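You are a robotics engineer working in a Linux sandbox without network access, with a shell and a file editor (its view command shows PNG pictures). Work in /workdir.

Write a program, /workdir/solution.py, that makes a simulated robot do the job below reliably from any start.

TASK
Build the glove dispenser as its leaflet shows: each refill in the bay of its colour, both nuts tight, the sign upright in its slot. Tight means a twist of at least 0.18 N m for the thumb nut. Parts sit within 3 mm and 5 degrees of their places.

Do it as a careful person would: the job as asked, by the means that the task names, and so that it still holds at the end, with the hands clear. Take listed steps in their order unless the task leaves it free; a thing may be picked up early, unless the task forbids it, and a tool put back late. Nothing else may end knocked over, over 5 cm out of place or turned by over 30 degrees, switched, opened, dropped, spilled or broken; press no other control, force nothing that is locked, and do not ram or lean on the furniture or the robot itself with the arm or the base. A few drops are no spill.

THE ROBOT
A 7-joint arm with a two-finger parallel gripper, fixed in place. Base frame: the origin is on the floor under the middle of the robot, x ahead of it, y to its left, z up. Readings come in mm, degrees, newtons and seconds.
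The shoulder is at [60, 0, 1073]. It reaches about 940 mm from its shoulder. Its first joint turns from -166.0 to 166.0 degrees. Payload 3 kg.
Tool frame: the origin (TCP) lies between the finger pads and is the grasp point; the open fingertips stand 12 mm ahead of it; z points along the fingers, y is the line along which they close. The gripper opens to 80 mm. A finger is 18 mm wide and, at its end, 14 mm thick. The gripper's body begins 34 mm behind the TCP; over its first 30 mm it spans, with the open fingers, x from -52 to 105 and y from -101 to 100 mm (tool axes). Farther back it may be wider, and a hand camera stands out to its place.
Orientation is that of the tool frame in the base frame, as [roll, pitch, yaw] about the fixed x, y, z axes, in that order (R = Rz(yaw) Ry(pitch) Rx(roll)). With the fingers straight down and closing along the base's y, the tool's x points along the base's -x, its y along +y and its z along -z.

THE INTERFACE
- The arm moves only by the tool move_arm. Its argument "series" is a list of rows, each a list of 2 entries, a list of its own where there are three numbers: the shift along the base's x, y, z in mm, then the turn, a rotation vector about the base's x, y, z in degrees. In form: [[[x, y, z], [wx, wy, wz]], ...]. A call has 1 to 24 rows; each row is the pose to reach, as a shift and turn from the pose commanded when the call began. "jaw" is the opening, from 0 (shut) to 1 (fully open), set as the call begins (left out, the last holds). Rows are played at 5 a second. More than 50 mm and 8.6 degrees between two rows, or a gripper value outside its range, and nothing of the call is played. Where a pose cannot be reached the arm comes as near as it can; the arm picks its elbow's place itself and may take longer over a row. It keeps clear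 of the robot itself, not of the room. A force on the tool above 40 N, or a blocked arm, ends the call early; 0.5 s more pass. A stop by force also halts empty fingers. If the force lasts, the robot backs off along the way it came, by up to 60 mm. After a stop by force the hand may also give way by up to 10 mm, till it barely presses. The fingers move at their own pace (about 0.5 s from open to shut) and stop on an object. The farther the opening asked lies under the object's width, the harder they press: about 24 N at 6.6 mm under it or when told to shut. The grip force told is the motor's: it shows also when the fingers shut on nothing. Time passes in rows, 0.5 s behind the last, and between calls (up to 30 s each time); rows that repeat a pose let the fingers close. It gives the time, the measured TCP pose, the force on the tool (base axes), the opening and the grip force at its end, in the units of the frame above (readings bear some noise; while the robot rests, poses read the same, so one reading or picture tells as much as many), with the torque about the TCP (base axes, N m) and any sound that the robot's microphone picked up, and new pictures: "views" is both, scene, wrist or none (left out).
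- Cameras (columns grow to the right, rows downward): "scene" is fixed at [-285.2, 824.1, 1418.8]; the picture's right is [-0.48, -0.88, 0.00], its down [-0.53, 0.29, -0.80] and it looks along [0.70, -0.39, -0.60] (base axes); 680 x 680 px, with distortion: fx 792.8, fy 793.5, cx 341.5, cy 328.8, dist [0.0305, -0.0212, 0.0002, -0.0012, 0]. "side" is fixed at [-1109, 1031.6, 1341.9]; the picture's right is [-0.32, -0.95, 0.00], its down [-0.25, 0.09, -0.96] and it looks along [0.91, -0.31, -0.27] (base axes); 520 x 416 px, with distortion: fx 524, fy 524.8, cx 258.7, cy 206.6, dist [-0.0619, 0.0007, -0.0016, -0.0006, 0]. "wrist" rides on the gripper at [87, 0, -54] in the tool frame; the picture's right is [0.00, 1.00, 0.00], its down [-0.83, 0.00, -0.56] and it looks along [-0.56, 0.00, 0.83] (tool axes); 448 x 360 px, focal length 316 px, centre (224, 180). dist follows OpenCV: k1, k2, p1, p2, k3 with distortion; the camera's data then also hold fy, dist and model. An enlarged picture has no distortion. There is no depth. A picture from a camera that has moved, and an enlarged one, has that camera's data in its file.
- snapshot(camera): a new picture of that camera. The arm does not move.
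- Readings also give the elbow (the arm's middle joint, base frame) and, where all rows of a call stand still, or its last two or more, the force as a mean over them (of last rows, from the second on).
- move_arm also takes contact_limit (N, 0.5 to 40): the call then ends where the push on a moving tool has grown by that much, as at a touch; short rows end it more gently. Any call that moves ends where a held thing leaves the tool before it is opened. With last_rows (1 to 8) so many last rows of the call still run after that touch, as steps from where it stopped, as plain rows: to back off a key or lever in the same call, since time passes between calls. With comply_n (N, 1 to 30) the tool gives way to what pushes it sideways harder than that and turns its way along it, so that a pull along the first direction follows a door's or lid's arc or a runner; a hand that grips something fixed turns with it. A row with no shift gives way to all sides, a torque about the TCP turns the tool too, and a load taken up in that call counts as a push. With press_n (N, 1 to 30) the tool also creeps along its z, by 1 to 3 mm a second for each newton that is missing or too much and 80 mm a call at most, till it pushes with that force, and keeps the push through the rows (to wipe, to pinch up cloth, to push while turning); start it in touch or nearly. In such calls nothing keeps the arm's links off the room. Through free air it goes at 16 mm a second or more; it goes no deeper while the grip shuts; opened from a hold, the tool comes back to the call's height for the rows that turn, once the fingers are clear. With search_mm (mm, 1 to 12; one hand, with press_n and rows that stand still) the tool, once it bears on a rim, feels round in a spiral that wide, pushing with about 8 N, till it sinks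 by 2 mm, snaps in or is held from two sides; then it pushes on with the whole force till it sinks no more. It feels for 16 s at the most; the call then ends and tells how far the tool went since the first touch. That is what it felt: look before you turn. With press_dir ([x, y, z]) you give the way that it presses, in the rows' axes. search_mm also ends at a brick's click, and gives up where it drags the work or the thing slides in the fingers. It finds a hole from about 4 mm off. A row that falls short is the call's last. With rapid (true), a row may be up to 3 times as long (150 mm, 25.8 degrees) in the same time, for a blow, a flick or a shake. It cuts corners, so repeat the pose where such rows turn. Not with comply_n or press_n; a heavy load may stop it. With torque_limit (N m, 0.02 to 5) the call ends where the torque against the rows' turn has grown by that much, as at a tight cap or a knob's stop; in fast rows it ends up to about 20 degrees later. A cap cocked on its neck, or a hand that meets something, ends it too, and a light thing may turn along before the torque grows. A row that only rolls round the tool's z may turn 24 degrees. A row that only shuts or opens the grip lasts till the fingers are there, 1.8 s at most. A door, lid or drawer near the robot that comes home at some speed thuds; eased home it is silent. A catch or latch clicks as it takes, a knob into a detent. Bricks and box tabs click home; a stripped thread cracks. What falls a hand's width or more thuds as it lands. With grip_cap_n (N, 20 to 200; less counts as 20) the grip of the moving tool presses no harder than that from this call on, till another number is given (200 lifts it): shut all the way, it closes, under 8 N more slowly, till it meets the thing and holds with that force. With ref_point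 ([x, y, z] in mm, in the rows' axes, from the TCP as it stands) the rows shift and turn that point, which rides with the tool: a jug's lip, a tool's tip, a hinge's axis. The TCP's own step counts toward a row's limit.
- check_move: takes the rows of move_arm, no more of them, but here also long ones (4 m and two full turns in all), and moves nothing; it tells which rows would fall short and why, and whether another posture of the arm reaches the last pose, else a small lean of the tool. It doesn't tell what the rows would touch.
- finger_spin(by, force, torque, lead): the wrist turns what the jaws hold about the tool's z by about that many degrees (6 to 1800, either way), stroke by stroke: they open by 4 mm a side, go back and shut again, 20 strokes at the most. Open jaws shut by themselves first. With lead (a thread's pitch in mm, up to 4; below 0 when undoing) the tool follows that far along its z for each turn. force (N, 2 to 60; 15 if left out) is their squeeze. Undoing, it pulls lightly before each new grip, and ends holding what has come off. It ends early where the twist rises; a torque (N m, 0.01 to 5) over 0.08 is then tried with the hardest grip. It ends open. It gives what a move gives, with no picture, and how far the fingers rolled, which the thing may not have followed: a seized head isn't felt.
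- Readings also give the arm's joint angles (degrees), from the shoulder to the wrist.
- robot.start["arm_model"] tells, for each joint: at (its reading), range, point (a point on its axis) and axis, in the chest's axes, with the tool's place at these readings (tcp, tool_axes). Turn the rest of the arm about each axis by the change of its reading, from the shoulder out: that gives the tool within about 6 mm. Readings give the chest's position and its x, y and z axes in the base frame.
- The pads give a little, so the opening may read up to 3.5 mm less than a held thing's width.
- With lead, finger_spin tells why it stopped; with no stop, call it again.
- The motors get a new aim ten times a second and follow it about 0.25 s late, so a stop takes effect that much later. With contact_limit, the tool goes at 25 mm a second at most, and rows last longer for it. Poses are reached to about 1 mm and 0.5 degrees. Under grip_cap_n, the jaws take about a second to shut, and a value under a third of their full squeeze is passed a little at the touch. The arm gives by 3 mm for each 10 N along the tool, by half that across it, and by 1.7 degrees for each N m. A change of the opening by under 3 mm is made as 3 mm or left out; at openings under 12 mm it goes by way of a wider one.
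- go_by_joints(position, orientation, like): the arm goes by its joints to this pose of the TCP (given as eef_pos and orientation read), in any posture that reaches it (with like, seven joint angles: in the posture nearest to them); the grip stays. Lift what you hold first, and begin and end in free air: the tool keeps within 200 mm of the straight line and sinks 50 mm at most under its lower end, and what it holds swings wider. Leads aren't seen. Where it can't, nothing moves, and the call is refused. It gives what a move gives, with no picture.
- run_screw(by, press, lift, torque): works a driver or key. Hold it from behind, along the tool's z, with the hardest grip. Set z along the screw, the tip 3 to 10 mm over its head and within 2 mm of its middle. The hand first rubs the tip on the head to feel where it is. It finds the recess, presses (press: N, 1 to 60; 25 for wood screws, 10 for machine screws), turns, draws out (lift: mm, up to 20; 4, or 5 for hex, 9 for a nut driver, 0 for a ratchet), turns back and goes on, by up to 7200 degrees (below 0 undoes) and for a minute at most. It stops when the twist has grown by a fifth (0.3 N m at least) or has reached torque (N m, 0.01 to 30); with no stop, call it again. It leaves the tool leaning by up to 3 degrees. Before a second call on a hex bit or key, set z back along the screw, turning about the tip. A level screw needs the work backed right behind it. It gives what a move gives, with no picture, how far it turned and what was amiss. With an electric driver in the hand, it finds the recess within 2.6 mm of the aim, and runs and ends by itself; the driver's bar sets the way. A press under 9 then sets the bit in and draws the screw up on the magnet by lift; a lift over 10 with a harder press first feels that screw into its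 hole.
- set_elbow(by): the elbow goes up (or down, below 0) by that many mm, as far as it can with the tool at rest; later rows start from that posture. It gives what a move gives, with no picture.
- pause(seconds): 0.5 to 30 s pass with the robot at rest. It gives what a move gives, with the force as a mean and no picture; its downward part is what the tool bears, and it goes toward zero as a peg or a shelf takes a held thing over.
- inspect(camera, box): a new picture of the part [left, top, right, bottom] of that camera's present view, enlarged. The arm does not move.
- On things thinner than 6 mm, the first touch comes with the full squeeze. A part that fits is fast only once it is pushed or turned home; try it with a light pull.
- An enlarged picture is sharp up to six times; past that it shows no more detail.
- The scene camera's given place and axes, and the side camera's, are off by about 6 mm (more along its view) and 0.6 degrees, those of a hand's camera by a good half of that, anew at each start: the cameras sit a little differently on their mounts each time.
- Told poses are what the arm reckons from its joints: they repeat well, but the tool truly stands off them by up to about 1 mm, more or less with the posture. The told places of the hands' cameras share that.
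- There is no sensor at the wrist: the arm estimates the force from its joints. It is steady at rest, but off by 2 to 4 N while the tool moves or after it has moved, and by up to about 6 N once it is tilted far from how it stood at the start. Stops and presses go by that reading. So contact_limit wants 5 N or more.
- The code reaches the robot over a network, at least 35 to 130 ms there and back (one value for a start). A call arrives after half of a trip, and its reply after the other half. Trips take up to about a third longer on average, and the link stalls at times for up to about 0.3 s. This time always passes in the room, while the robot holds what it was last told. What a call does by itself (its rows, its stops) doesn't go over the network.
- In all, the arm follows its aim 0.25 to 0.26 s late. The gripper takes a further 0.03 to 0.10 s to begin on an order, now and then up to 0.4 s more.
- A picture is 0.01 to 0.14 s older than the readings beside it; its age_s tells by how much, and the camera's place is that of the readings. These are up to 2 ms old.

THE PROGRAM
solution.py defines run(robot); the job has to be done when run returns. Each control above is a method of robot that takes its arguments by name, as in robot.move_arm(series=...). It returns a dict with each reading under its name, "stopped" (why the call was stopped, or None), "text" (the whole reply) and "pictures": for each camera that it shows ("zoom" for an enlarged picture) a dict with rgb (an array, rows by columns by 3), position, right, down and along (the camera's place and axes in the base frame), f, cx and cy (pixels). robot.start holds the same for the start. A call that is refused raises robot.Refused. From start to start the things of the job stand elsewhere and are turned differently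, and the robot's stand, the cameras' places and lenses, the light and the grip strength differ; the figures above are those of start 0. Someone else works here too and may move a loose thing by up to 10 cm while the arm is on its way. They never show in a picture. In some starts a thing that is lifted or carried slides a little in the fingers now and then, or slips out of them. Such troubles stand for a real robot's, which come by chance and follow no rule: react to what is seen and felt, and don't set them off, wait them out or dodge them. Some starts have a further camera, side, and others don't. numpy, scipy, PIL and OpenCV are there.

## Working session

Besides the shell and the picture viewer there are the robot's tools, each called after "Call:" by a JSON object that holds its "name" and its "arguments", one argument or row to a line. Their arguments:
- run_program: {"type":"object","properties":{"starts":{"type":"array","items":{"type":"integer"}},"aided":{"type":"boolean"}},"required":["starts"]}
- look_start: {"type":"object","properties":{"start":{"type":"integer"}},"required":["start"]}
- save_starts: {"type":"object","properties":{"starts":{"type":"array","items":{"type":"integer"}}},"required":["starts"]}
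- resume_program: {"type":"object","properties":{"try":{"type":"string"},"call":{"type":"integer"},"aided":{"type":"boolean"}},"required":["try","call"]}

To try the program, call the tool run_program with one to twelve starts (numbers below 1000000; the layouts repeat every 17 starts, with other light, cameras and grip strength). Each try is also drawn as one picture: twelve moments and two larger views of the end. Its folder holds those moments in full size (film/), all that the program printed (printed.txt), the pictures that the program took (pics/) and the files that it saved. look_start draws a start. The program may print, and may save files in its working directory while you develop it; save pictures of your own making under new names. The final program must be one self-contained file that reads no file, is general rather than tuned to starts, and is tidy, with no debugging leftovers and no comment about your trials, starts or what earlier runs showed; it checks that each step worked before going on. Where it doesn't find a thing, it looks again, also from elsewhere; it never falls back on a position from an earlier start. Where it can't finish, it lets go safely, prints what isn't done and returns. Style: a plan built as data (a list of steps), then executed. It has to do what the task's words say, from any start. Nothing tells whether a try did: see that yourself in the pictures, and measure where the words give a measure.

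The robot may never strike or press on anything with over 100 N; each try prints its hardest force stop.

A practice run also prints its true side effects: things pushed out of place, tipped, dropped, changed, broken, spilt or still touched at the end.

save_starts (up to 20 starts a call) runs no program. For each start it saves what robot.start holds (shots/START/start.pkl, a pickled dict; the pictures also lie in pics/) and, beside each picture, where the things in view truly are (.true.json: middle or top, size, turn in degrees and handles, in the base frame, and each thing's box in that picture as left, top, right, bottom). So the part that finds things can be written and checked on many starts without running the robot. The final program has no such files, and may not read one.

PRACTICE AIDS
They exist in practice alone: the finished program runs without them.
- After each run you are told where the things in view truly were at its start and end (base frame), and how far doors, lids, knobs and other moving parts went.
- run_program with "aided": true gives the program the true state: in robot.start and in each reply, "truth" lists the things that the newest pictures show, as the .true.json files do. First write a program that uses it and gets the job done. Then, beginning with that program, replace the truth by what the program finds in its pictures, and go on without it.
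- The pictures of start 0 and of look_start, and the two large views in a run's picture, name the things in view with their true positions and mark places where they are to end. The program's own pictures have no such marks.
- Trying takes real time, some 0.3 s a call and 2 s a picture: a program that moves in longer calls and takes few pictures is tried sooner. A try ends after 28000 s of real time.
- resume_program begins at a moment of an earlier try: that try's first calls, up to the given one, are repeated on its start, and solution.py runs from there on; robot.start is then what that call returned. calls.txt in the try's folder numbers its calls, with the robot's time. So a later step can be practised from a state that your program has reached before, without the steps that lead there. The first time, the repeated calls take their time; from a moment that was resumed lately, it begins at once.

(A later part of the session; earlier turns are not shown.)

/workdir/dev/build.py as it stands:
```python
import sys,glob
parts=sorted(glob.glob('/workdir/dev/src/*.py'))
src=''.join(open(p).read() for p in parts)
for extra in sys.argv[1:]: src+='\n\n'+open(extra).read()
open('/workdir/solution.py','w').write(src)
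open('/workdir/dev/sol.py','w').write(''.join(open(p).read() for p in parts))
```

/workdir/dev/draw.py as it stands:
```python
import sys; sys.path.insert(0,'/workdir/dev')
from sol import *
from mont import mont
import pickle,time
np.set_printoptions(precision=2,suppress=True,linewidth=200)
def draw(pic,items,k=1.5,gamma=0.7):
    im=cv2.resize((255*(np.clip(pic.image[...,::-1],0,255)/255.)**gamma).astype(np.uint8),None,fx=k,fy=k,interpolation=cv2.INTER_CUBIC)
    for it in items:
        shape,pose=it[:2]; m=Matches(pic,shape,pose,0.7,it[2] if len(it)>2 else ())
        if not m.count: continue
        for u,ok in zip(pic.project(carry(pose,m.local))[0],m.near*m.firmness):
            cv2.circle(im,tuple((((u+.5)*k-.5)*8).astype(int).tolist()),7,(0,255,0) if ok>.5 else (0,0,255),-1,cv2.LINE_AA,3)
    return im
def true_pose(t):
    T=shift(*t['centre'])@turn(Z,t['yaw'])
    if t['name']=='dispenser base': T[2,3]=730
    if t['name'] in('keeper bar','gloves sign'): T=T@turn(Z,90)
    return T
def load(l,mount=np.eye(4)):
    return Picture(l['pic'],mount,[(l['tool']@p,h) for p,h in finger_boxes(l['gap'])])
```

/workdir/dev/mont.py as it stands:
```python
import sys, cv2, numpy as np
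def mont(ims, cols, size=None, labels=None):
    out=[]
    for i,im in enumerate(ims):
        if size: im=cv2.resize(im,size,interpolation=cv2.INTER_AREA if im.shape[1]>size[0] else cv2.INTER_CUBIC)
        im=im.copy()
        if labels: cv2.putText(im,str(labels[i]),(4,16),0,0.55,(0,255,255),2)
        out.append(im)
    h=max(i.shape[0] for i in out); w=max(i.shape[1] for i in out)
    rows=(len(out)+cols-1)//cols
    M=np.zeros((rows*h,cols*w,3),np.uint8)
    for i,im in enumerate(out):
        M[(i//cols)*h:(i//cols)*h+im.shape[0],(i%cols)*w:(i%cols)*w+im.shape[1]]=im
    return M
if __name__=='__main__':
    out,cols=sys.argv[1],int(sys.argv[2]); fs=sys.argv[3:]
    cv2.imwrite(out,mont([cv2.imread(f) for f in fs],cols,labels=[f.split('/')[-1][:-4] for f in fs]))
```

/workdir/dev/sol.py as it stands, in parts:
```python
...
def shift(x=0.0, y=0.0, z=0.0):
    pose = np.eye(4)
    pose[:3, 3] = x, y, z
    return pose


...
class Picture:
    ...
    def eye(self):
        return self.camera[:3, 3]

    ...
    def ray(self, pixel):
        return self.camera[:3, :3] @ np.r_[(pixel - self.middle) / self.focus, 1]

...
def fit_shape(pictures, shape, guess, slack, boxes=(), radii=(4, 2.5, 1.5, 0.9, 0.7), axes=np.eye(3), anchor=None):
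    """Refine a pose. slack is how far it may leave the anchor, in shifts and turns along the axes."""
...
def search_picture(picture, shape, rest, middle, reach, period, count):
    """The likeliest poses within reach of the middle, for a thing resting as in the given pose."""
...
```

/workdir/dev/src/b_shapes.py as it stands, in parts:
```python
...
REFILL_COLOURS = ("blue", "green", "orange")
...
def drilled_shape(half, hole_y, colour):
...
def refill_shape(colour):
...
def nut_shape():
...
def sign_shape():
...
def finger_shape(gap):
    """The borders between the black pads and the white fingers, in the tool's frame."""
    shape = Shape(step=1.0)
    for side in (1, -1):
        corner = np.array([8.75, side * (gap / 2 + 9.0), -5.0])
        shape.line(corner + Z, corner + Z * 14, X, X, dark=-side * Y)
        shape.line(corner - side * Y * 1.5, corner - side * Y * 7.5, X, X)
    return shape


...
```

View /workdir/v/a.png

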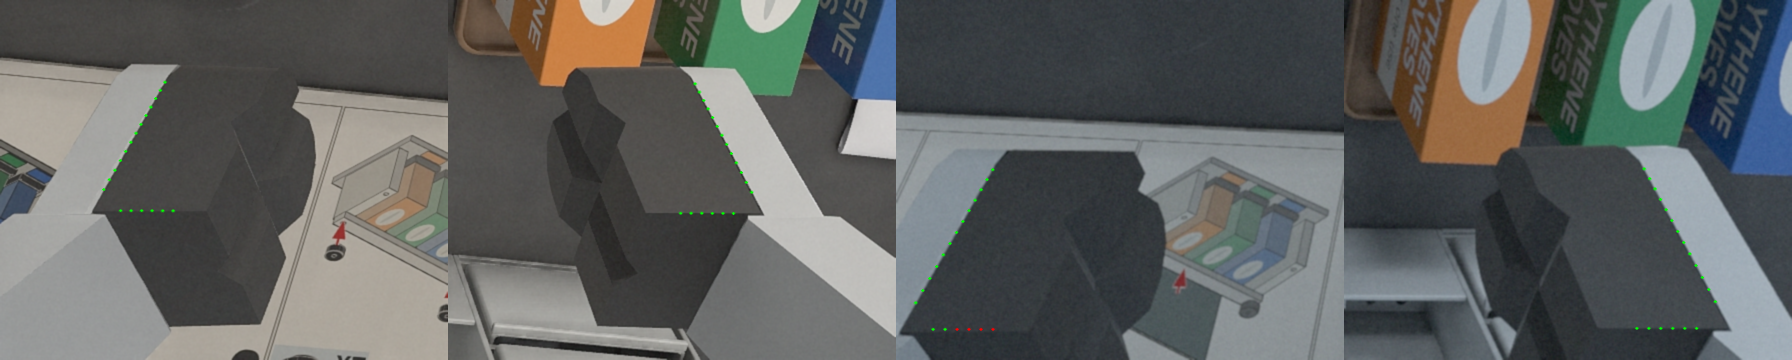

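```bash
cd /workdir && sed -i 's/side \* (gap \/ 2 + 9.0), -5.0\])/side * (gap \/ 2 + 9.0), -5.5])/' dev/src/b_shapes.py && python dev/build.py && cat > dev/v4.py <<'E'
from draw import *
cal=pickle.load(open('dev/cal009.pkl','rb'))
S={'side cheek':drilled_shape((9,60,36.5),44,'white'),'keeper bar':drilled_shape((12,119,5),109,'grey'),'thumb nut':nut_shape(),'gloves sign':sign_shape()}
for c in REFILL_COLOURS: S[c+' glove refill']=refill_shape(c)
ims=[]
for s in map(int,sys.argv[1:]):
    L=pickle.load(open(f'runs/009_start{s}/log.pkl','rb')); M,B=cal[s]
    truth={(t['name'],tuple(t['centre'])):t for l in L for t in l['truth']}.values()
    floor=B[2,3]-10+4
    for l in L[:2]:
        p=load(l,M); mid=p.eye+p.ray(p.middle)*(floor-p.eye[2])/p.ray(p.middle)[2]; items=[]
        for name,sh in S.items():
            t0=time.time()
            G=search_picture(p,sh,shift(z=floor+sh.half[2]),mid,300,1 if name=='thumb nut' else 180,4)
            t1=time.time()
            F=[fit_shape([p],sh,g,(10,10,2,1,1,.1 if name=='thumb nut' else 10)) for g in G]
            o=[]
            for f in F:
                e=min([np.linalg.norm(f.pose[:2,3]-t['centre'][:2]) for t in truth if t['name']==name] or [999])
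                o.append(f'{"*" if e<6 else ""}({e:.0f}|{f.support:.2f},{f.colour:.2f},{f.seen:.1f})')
                if f.score>1: items.append((sh,f.pose))
            if o: print(s,name[:12],round(t1-t0,1),*o)
        ims.append(draw(p,items,k=1.1))
cv2.imwrite('v/a.png',mont(ims,4))
E
python dev/v4.py 0 1 2 3
```

```text
0 side cheek 0.2 (280|0.62,1.00,1.0) (428|0.31,1.00,0.9) (457|0.32,1.00,1.0) (553|0.49,1.00,1.0)
0 keeper bar 0.4 *(2|0.93,1.00,1.0) (368|0.46,1.00,0.5) (254|0.59,1.00,0.9) (275|0.38,1.00,1.0)
0 thumb nut 0.1 *(2|0.88,1.00,1.0) *(2|0.93,1.00,1.0) (373|0.45,1.00,1.0) (302|0.48,1.00,0.3)
0 gloves sign 0.2 (116|0.32,0.79,0.7) (138|0.43,0.78,0.9) (131|0.29,0.86,0.8) *(0|0.51,0.96,1.0)
0 blue glove r 0.2 (430|0.46,0.50,1.0) (438|0.50,0.50,1.0) (459|0.32,0.50,1.0) (470|0.25,0.50,1.0)
0 green glove  0.2 (368|0.46,0.50,1.0) (377|0.50,0.50,1.0) (396|0.32,0.50,1.0) (409|0.25,0.50,1.0)
0 orange glove 0.2 (316|0.53,0.53,1.0) (308|0.46,0.50,1.0) (335|0.32,0.50,1.0) (350|0.25,0.50,1.0)
0 side cheek 0.2 *(2|1.00,1.00,0.9) *(2|0.95,1.00,0.9) (88|0.32,0.89,1.0) (232|0.40,1.00,1.0)
0 keeper bar 0.3 (330|0.31,1.00,1.0) (405|0.17,1.00,0.8) (726|0.29,1.00,0.8) (661|0.31,1.00,1.0)
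0 thumb nut 0.1 (384|0.51,1.00,1.0) (339|0.37,0.98,1.0) (408|0.53,0.89,1.0) (324|0.29,1.00,1.0)
0 gloves sign 0.2 (737|0.26,0.43,1.0) (658|0.26,0.33,1.0) (661|0.28,0.43,1.0) (495|0.24,0.45,1.0)
0 blue glove r 0.2 *(3|0.92,0.99,1.0) (64|0.99,0.50,0.9) (131|0.96,0.50,0.8) (15|0.47,0.64,1.0)
0 green glove  0.2 *(3|0.99,0.97,0.9) (68|0.92,0.50,1.0) (17|0.43,0.63,1.0) (65|0.96,0.50,0.8)
0 orange glove 0.1 *(3|0.96,1.00,0.8) (134|0.92,0.50,1.0) (68|0.99,0.50,0.9) (13|0.52,0.66,0.9)
1 side cheek 0.1 (626|0.41,0.82,1.0) (729|0.55,1.00,1.0) (690|0.31,0.84,1.0) (626|0.51,0.92,1.0)
1 keeper bar 0.2 *(1|0.93,0.97,1.0) (12|0.62,0.96,1.0) (416|0.38,1.00,1.0) (372|0.42,0.84,1.0)
1 thumb nut 0.1 *(1|0.90,1.00,0.9) *(1|0.83,1.00,0.9) (356|0.45,1.00,1.0) (374|0.53,0.99,1.0)
1 gloves sign 0.2 *(1|0.96,1.00,0.8) (53|0.35,0.33,1.0) (104|0.28,0.50,1.0) (150|0.29,0.55,1.0)
1 blue glove r 0.2 (766|0.28,0.50,1.0) (572|0.46,0.50,1.0) (796|0.27,0.50,1.0) (689|0.33,0.52,1.0)
1 green glove  0.2 (701|0.28,0.50,1.0) (511|0.46,0.50,1.0) (731|0.27,0.50,1.0) (735|0.28,0.50,1.0)
1 orange glove 0.2 (636|0.28,0.50,1.0) (244|0.39,0.58,0.7) (452|0.46,0.50,1.0) (667|0.27,0.50,1.0)
1 side cheek 0.2 *(1|0.98,1.00,1.0) *(1|0.99,1.00,1.0) (19|0.31,0.75,1.0) (25|0.47,0.91,1.0)
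1 keeper bar 0.4 (484|0.44,1.00,0.6) (424|0.28,0.71,0.8) (333|0.33,1.00,1.0) (312|0.28,1.00,1.0)
1 thumb nut 0.1 (236|0.38,1.00,1.0) (349|0.59,1.00,1.0) (569|0.55,0.89,1.0) (322|0.44,1.00,1.0)
1 gloves sign 0.2 (634|0.35,0.29,1.0) (544|0.35,0.62,0.7) (628|0.30,0.32,0.9) (556|0.25,0.77,0.8)
1 blue glove r 0.2 *(1|0.81,0.93,0.8) (132|0.99,0.50,1.0) (66|0.82,0.50,0.9) (23|0.46,0.55,0.9)
1 green glove  0.1 *(1|0.82,0.98,0.9) (66|0.99,0.50,1.0) (20|0.43,0.55,0.9) (66|0.82,0.50,0.8)
1 orange glove 0.1 *(0|0.99,1.00,1.0) (18|0.45,0.68,1.0) (66|0.82,0.50,0.9) (131|0.82,0.50,0.8)
2 side cheek 0.1 (553|0.61,0.98,1.0) (451|0.31,1.00,1.0) (453|0.36,1.00,0.8) (563|0.48,1.00,1.0)
2 keeper bar 0.2 *(3|0.85,1.00,1.0) (188|0.38,1.00,1.0) (192|0.27,0.91,1.0) (185|0.42,1.00,1.0)
2 thumb nut 0.1 *(3|0.84,1.00,1.0) *(3|0.74,1.00,1.0) (260|0.53,1.00,1.0) (333|0.40,0.50,0.2)
2 gloves sign 0.2 (140|0.30,0.95,0.7) (137|0.24,0.79,0.7) (126|0.23,0.79,0.6) (59|0.21,0.77,1.0)
2 blue glove r 0.1 (439|0.49,0.50,1.0) (451|0.39,0.50,0.9) (474|0.32,0.50,1.0) (481|0.22,0.50,1.0)
2 green glove  0.1 (378|0.49,0.50,1.0) (390|0.39,0.50,0.9) (412|0.32,0.50,1.0) (420|0.22,0.50,1.0)
2 orange glove 0.1 (319|0.49,0.50,1.0) (332|0.39,0.50,0.9) (351|0.32,0.50,1.0) (361|0.22,0.50,1.0)
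2 side cheek 0.1 *(1|0.83,1.00,0.8) *(2|0.82,1.00,1.0) (97|0.25,0.79,1.0) (28|0.41,1.00,0.7)
2 keeper bar 0.2 (330|0.28,1.00,1.0) (347|0.12,1.00,1.0) (605|0.35,0.93,1.0) (314|0.20,1.00,1.0)
2 thumb nut 0.1 (385|0.54,1.00,1.0) (365|0.49,1.00,1.0) (379|0.50,1.00,1.0) (360|0.30,0.92,1.0)
2 gloves sign 0.1 (728|0.19,0.35,1.0) (683|0.38,0.35,1.0) (762|0.16,0.44,0.9) (646|0.18,0.28,1.0)
2 blue glove r 0.1 *(2|0.82,0.97,1.0) (133|0.91,0.50,1.0) (67|0.97,0.50,0.9) (15|0.36,0.69,1.0)
2 green glove  0.2 *(1|0.97,0.96,0.9) (65|0.82,0.50,1.0) (67|0.91,0.50,1.0) (20|0.44,0.63,1.0)
2 orange glove 0.2 *(2|0.91,0.99,1.0) (130|0.82,0.50,1.0) (64|0.97,0.50,0.9) (18|0.46,0.64,1.0)
3 side cheek 0.1 (584|0.52,1.00,1.0) (598|0.58,1.00,1.0) (706|0.34,0.84,0.9) (458|0.32,1.00,0.9)
3 keeper bar 0.2 *(2|0.93,1.00,1.0) (225|0.52,0.97,1.0) (180|0.39,0.97,1.0) (333|0.27,1.00,1.0)
3 thumb nut 0.1 *(2|0.87,1.00,1.0) *(2|0.89,1.00,0.9) (323|0.43,1.00,1.0) (340|0.30,1.00,0.8)
3 gloves sign 0.2 (33|0.44,0.75,1.0) (122|0.51,1.00,0.8) (127|0.27,0.93,0.8) *(3|0.93,1.00,1.0)
3 blue glove r 0.1 (395|0.27,0.56,0.7) (829|0.17,0.48,0.9) (790|0.18,0.50,0.9) (811|0.16,0.41,1.0)
3 green glove  0.1 (764|0.17,0.48,0.9) (724|0.18,0.50,0.9) (331|0.34,0.50,0.7) (746|0.16,0.39,1.0)
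3 orange glove 0.1 (699|0.17,0.48,0.9) (658|0.18,0.50,0.9) (266|0.34,0.50,0.7) (681|0.16,0.39,1.0)
3 side cheek 0.1 *(3|0.96,1.00,0.9) *(3|0.89,1.00,0.9) (20|0.45,1.00,0.9) (20|0.51,1.00,0.9)
3 keeper bar 0.3 (309|0.34,1.00,1.0) (284|0.47,1.00,0.9) (338|0.35,0.91,1.0) (305|0.42,1.00,0.8)
3 thumb nut 0.1 (434|0.48,1.00,1.0) (364|0.54,1.00,1.0) (388|0.49,1.00,1.0) (373|0.48,1.00,1.0)
3 gloves sign 0.2 (728|0.34,0.23,1.0) (756|0.22,0.25,1.0) (482|0.40,0.36,1.0) (793|0.27,0.34,0.9)
3 blue glove r 0.2 *(3|0.86,0.97,1.0) (69|0.99,0.50,1.0) (135|0.95,0.50,1.0) (14|0.35,0.72,1.0)
3 green glove  0.2 *(3|0.99,0.96,1.0) (63|0.86,0.50,1.0) (69|0.95,0.50,1.0) (20|0.42,0.64,1.0)
3 orange glove 0.1 *(3|0.95,1.00,1.0) (63|0.99,0.50,1.0) (130|0.86,0.50,1.0) (20|0.41,0.62,1.0)
```

View /workdir/v/a.png

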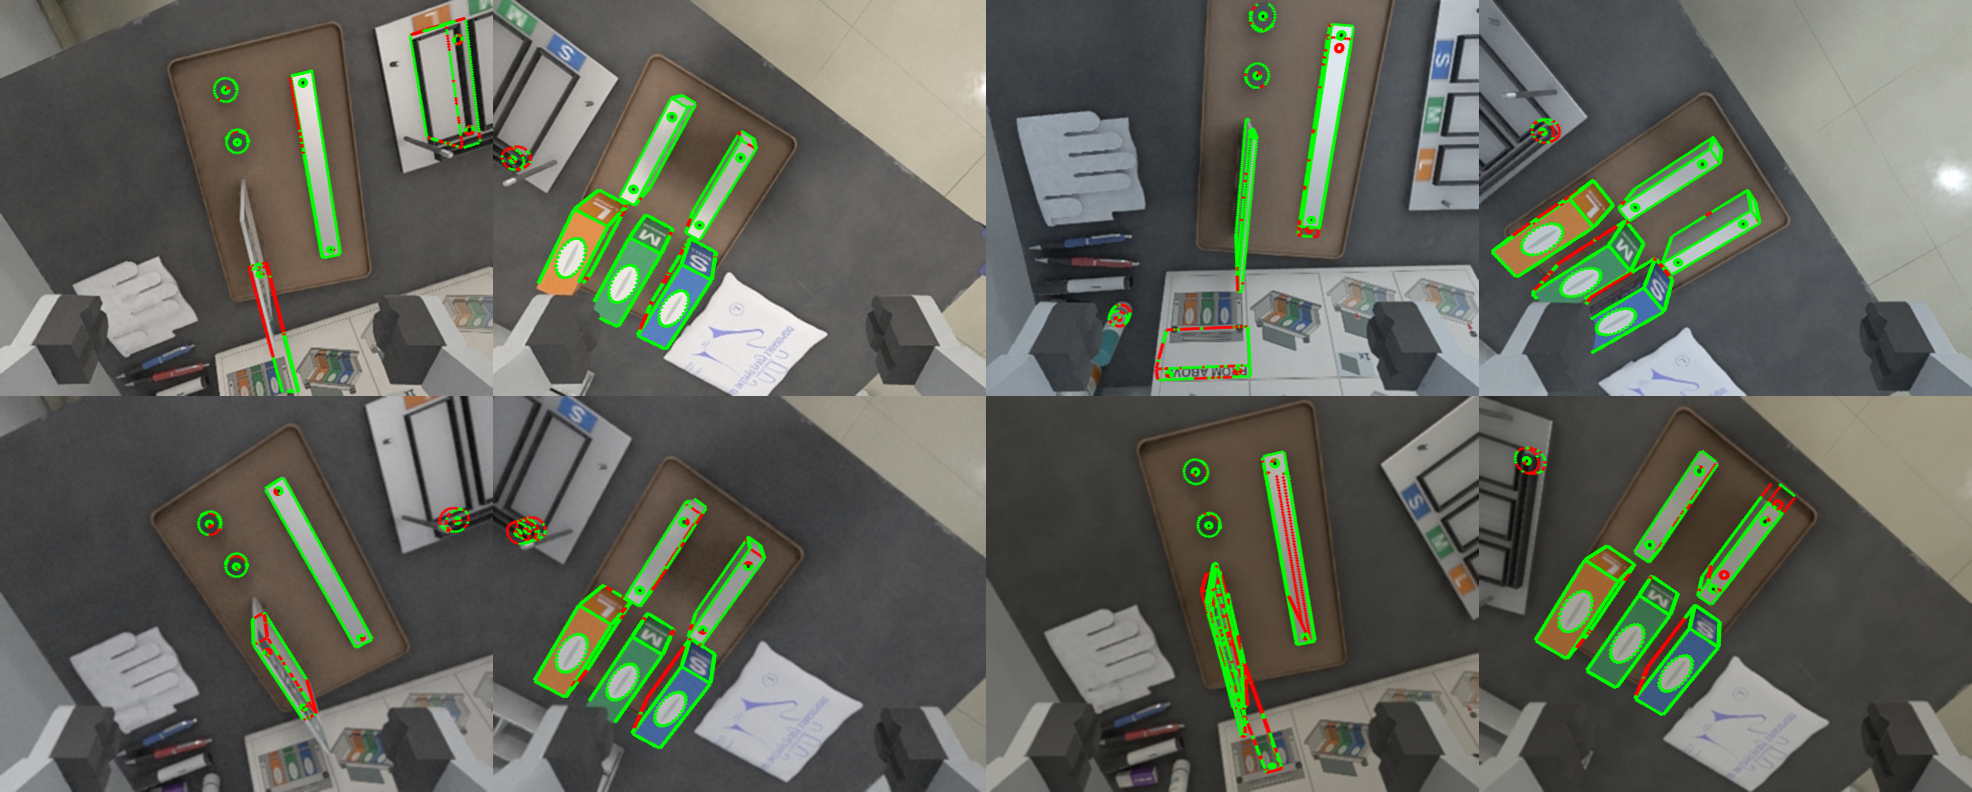

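```bash
cd /workdir && cat > dev/lay.py <<'E'
import json,glob,pickle,numpy as np,cv2
from mont import mont
def things(s):
    out={}
    for f in glob.glob(f'/workdir/shots/{s}/pics/*.true.json'):
        for t in json.load(open(f))['things']: out[(t['name'],tuple(t['centre']))]=t
    for f in glob.glob(f'/workdir/runs/009_start{s}/log.pkl'):
        for l in pickle.load(open(f,'rb')):
            for t in l['truth']: out[(t['name'],tuple(t['centre']))]=t
    return list(out.values())
if __name__=='__main__':
  ims=[]; names={}
  for s in range(17):
    T=things(s); b=[t for t in T if t['name']=='dispenser base'][0]
    az=np.arctan2(b['centre'][1],b['centre'][0]-60); c,sn=np.cos(az),np.sin(az)
    im=np.full((300,440,3),255,np.uint8)
    def P(x,y):
        x-=60; r,t=c*x+sn*y,-sn*x+c*y
        return int(220-t*.33),int(400-r*.33)
    cv2.circle(im,(220,400),int(805*.33),(200,200,200))
    for t in T:
        names.setdefault(t['name'],[]).append(t['foot_top_z'][1]-720)
        a=np.radians(t['yaw']); u=np.array([np.cos(a),np.sin(a)]); v=np.array([-u[1],u[0]])
        pts=[P(*(np.array(t['centre'][:2])+i*u*t['size'][0]/2+j*v*t['size'][1]/2)) for i,j in((1,1),(1,-1),(-1,-1),(-1,1))]
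        h=t['foot_top_z'][1]-720
        col=(0,0,255) if h>200 else (255,0,0) if h>100 else (0,130,0) if h>40 else (120,120,120)
        cv2.polylines(im,[np.array(pts)],True,col,1,cv2.LINE_AA)
        if t['name']=='dispenser base':
            for i in(1,-1): cv2.circle(im,P(*(np.array(t['centre'][:2])+i*u*109+v*44)),2,(0,0,0),-1)
    cv2.putText(im,str(s),(5,20),0,.6,(0,0,0),2); ims.append(im)
  cv2.imwrite('/workdir/v/a.png',mont(ims,5)); print({k:(len(v),max(v)) for k,v in names.items()})
E
cd dev && python lay.py
```

```text
Traceback (most recent call last):
  File "/workdir/dev/lay.py", line 22, in <module>
    names.setdefault(t['name'],[]).append(t['foot_top_z'][1]-720)
                                          ~^^^^^^^^^^^^^^
KeyError: 'foot_top_z'
```

View /workdir/v/a.png

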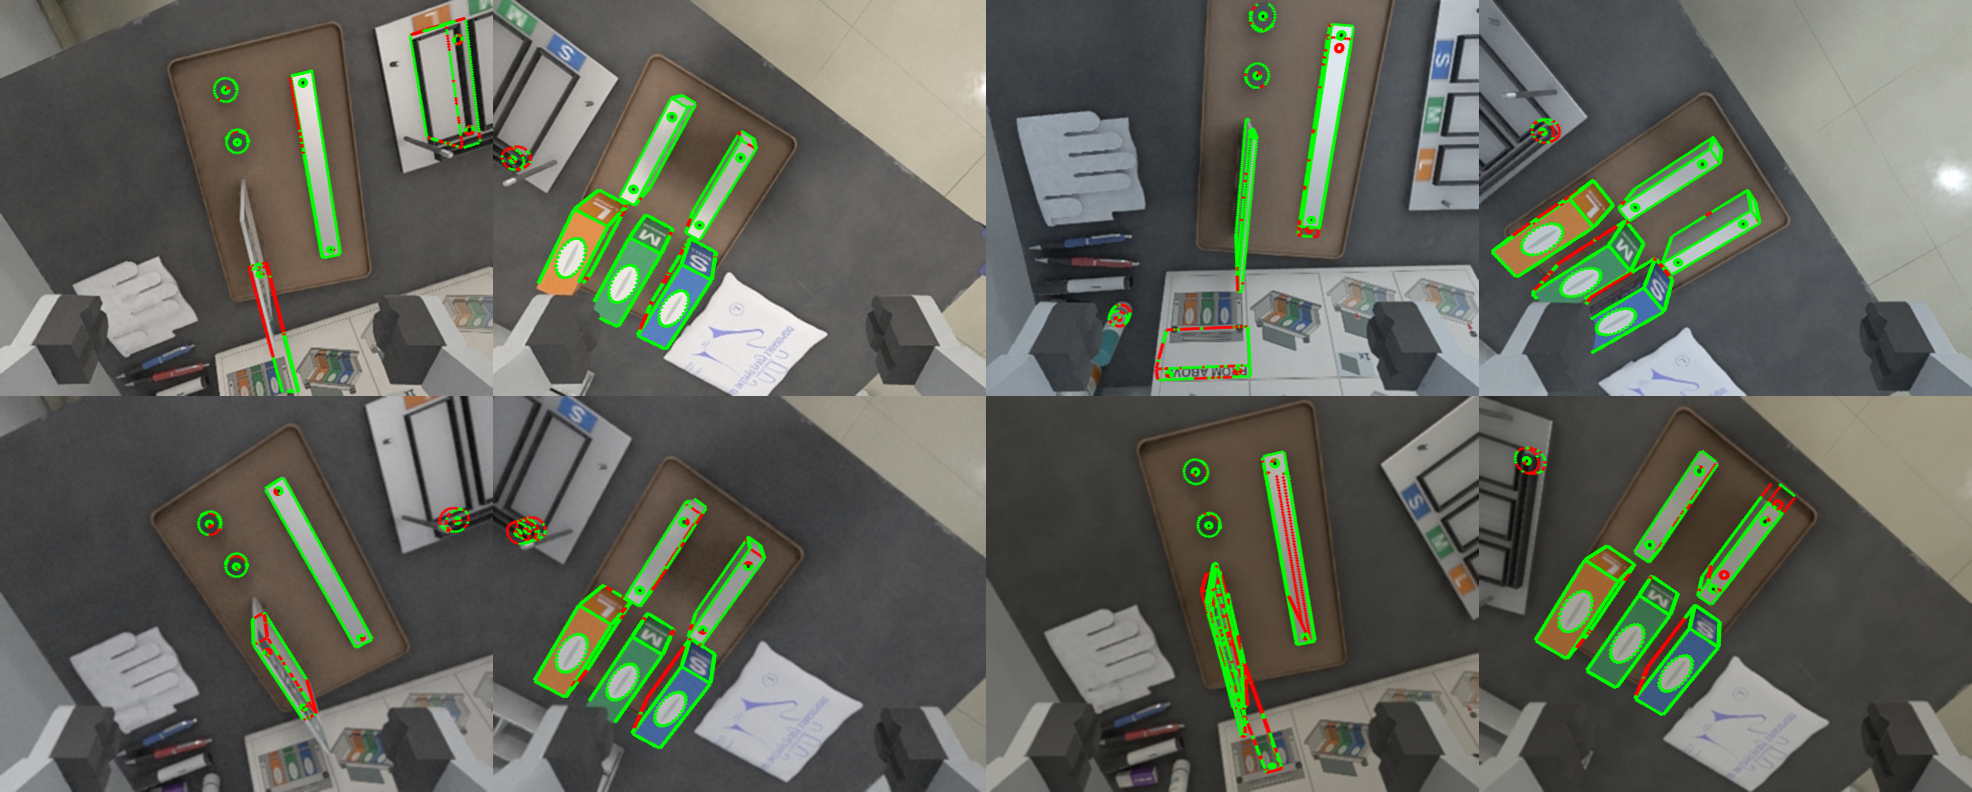

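```bash
cd /workdir/dev && sed -i "s/    return list(out.values())/    return [t for t in out.values() if 'foot_top_z' in t]/" lay.py && python lay.py; python - <<'E'
import json,glob
print({json.dumps(t)[:260] for f in glob.glob('/workdir/shots/0/pics/*.true.json') for t in json.load(open(f))['things'] if 'foot_top_z' not in t})
E
```

```text
{'dispenser base': (17, 108.0), 'side cheek': (34, 77.0), 'blue glove refill': (17, 76.0), 'green glove refill': (17, 76.0), 'orange glove refill': (17, 76.0), 'keeper bar': (17, 14.0), 'gloves sign': (17, 139.0), 'thumb nut': (34, 19.0), 'dispenser fittings tray': (12, 18.0), 'refill tray': (12, 11.0), 'glove dispenser leaflet': (9, 265.0), 'glue stick': (2, 97.0), 'pen': (2, 10.0), 'desk organiser': (6, 113.0)}
set()
```

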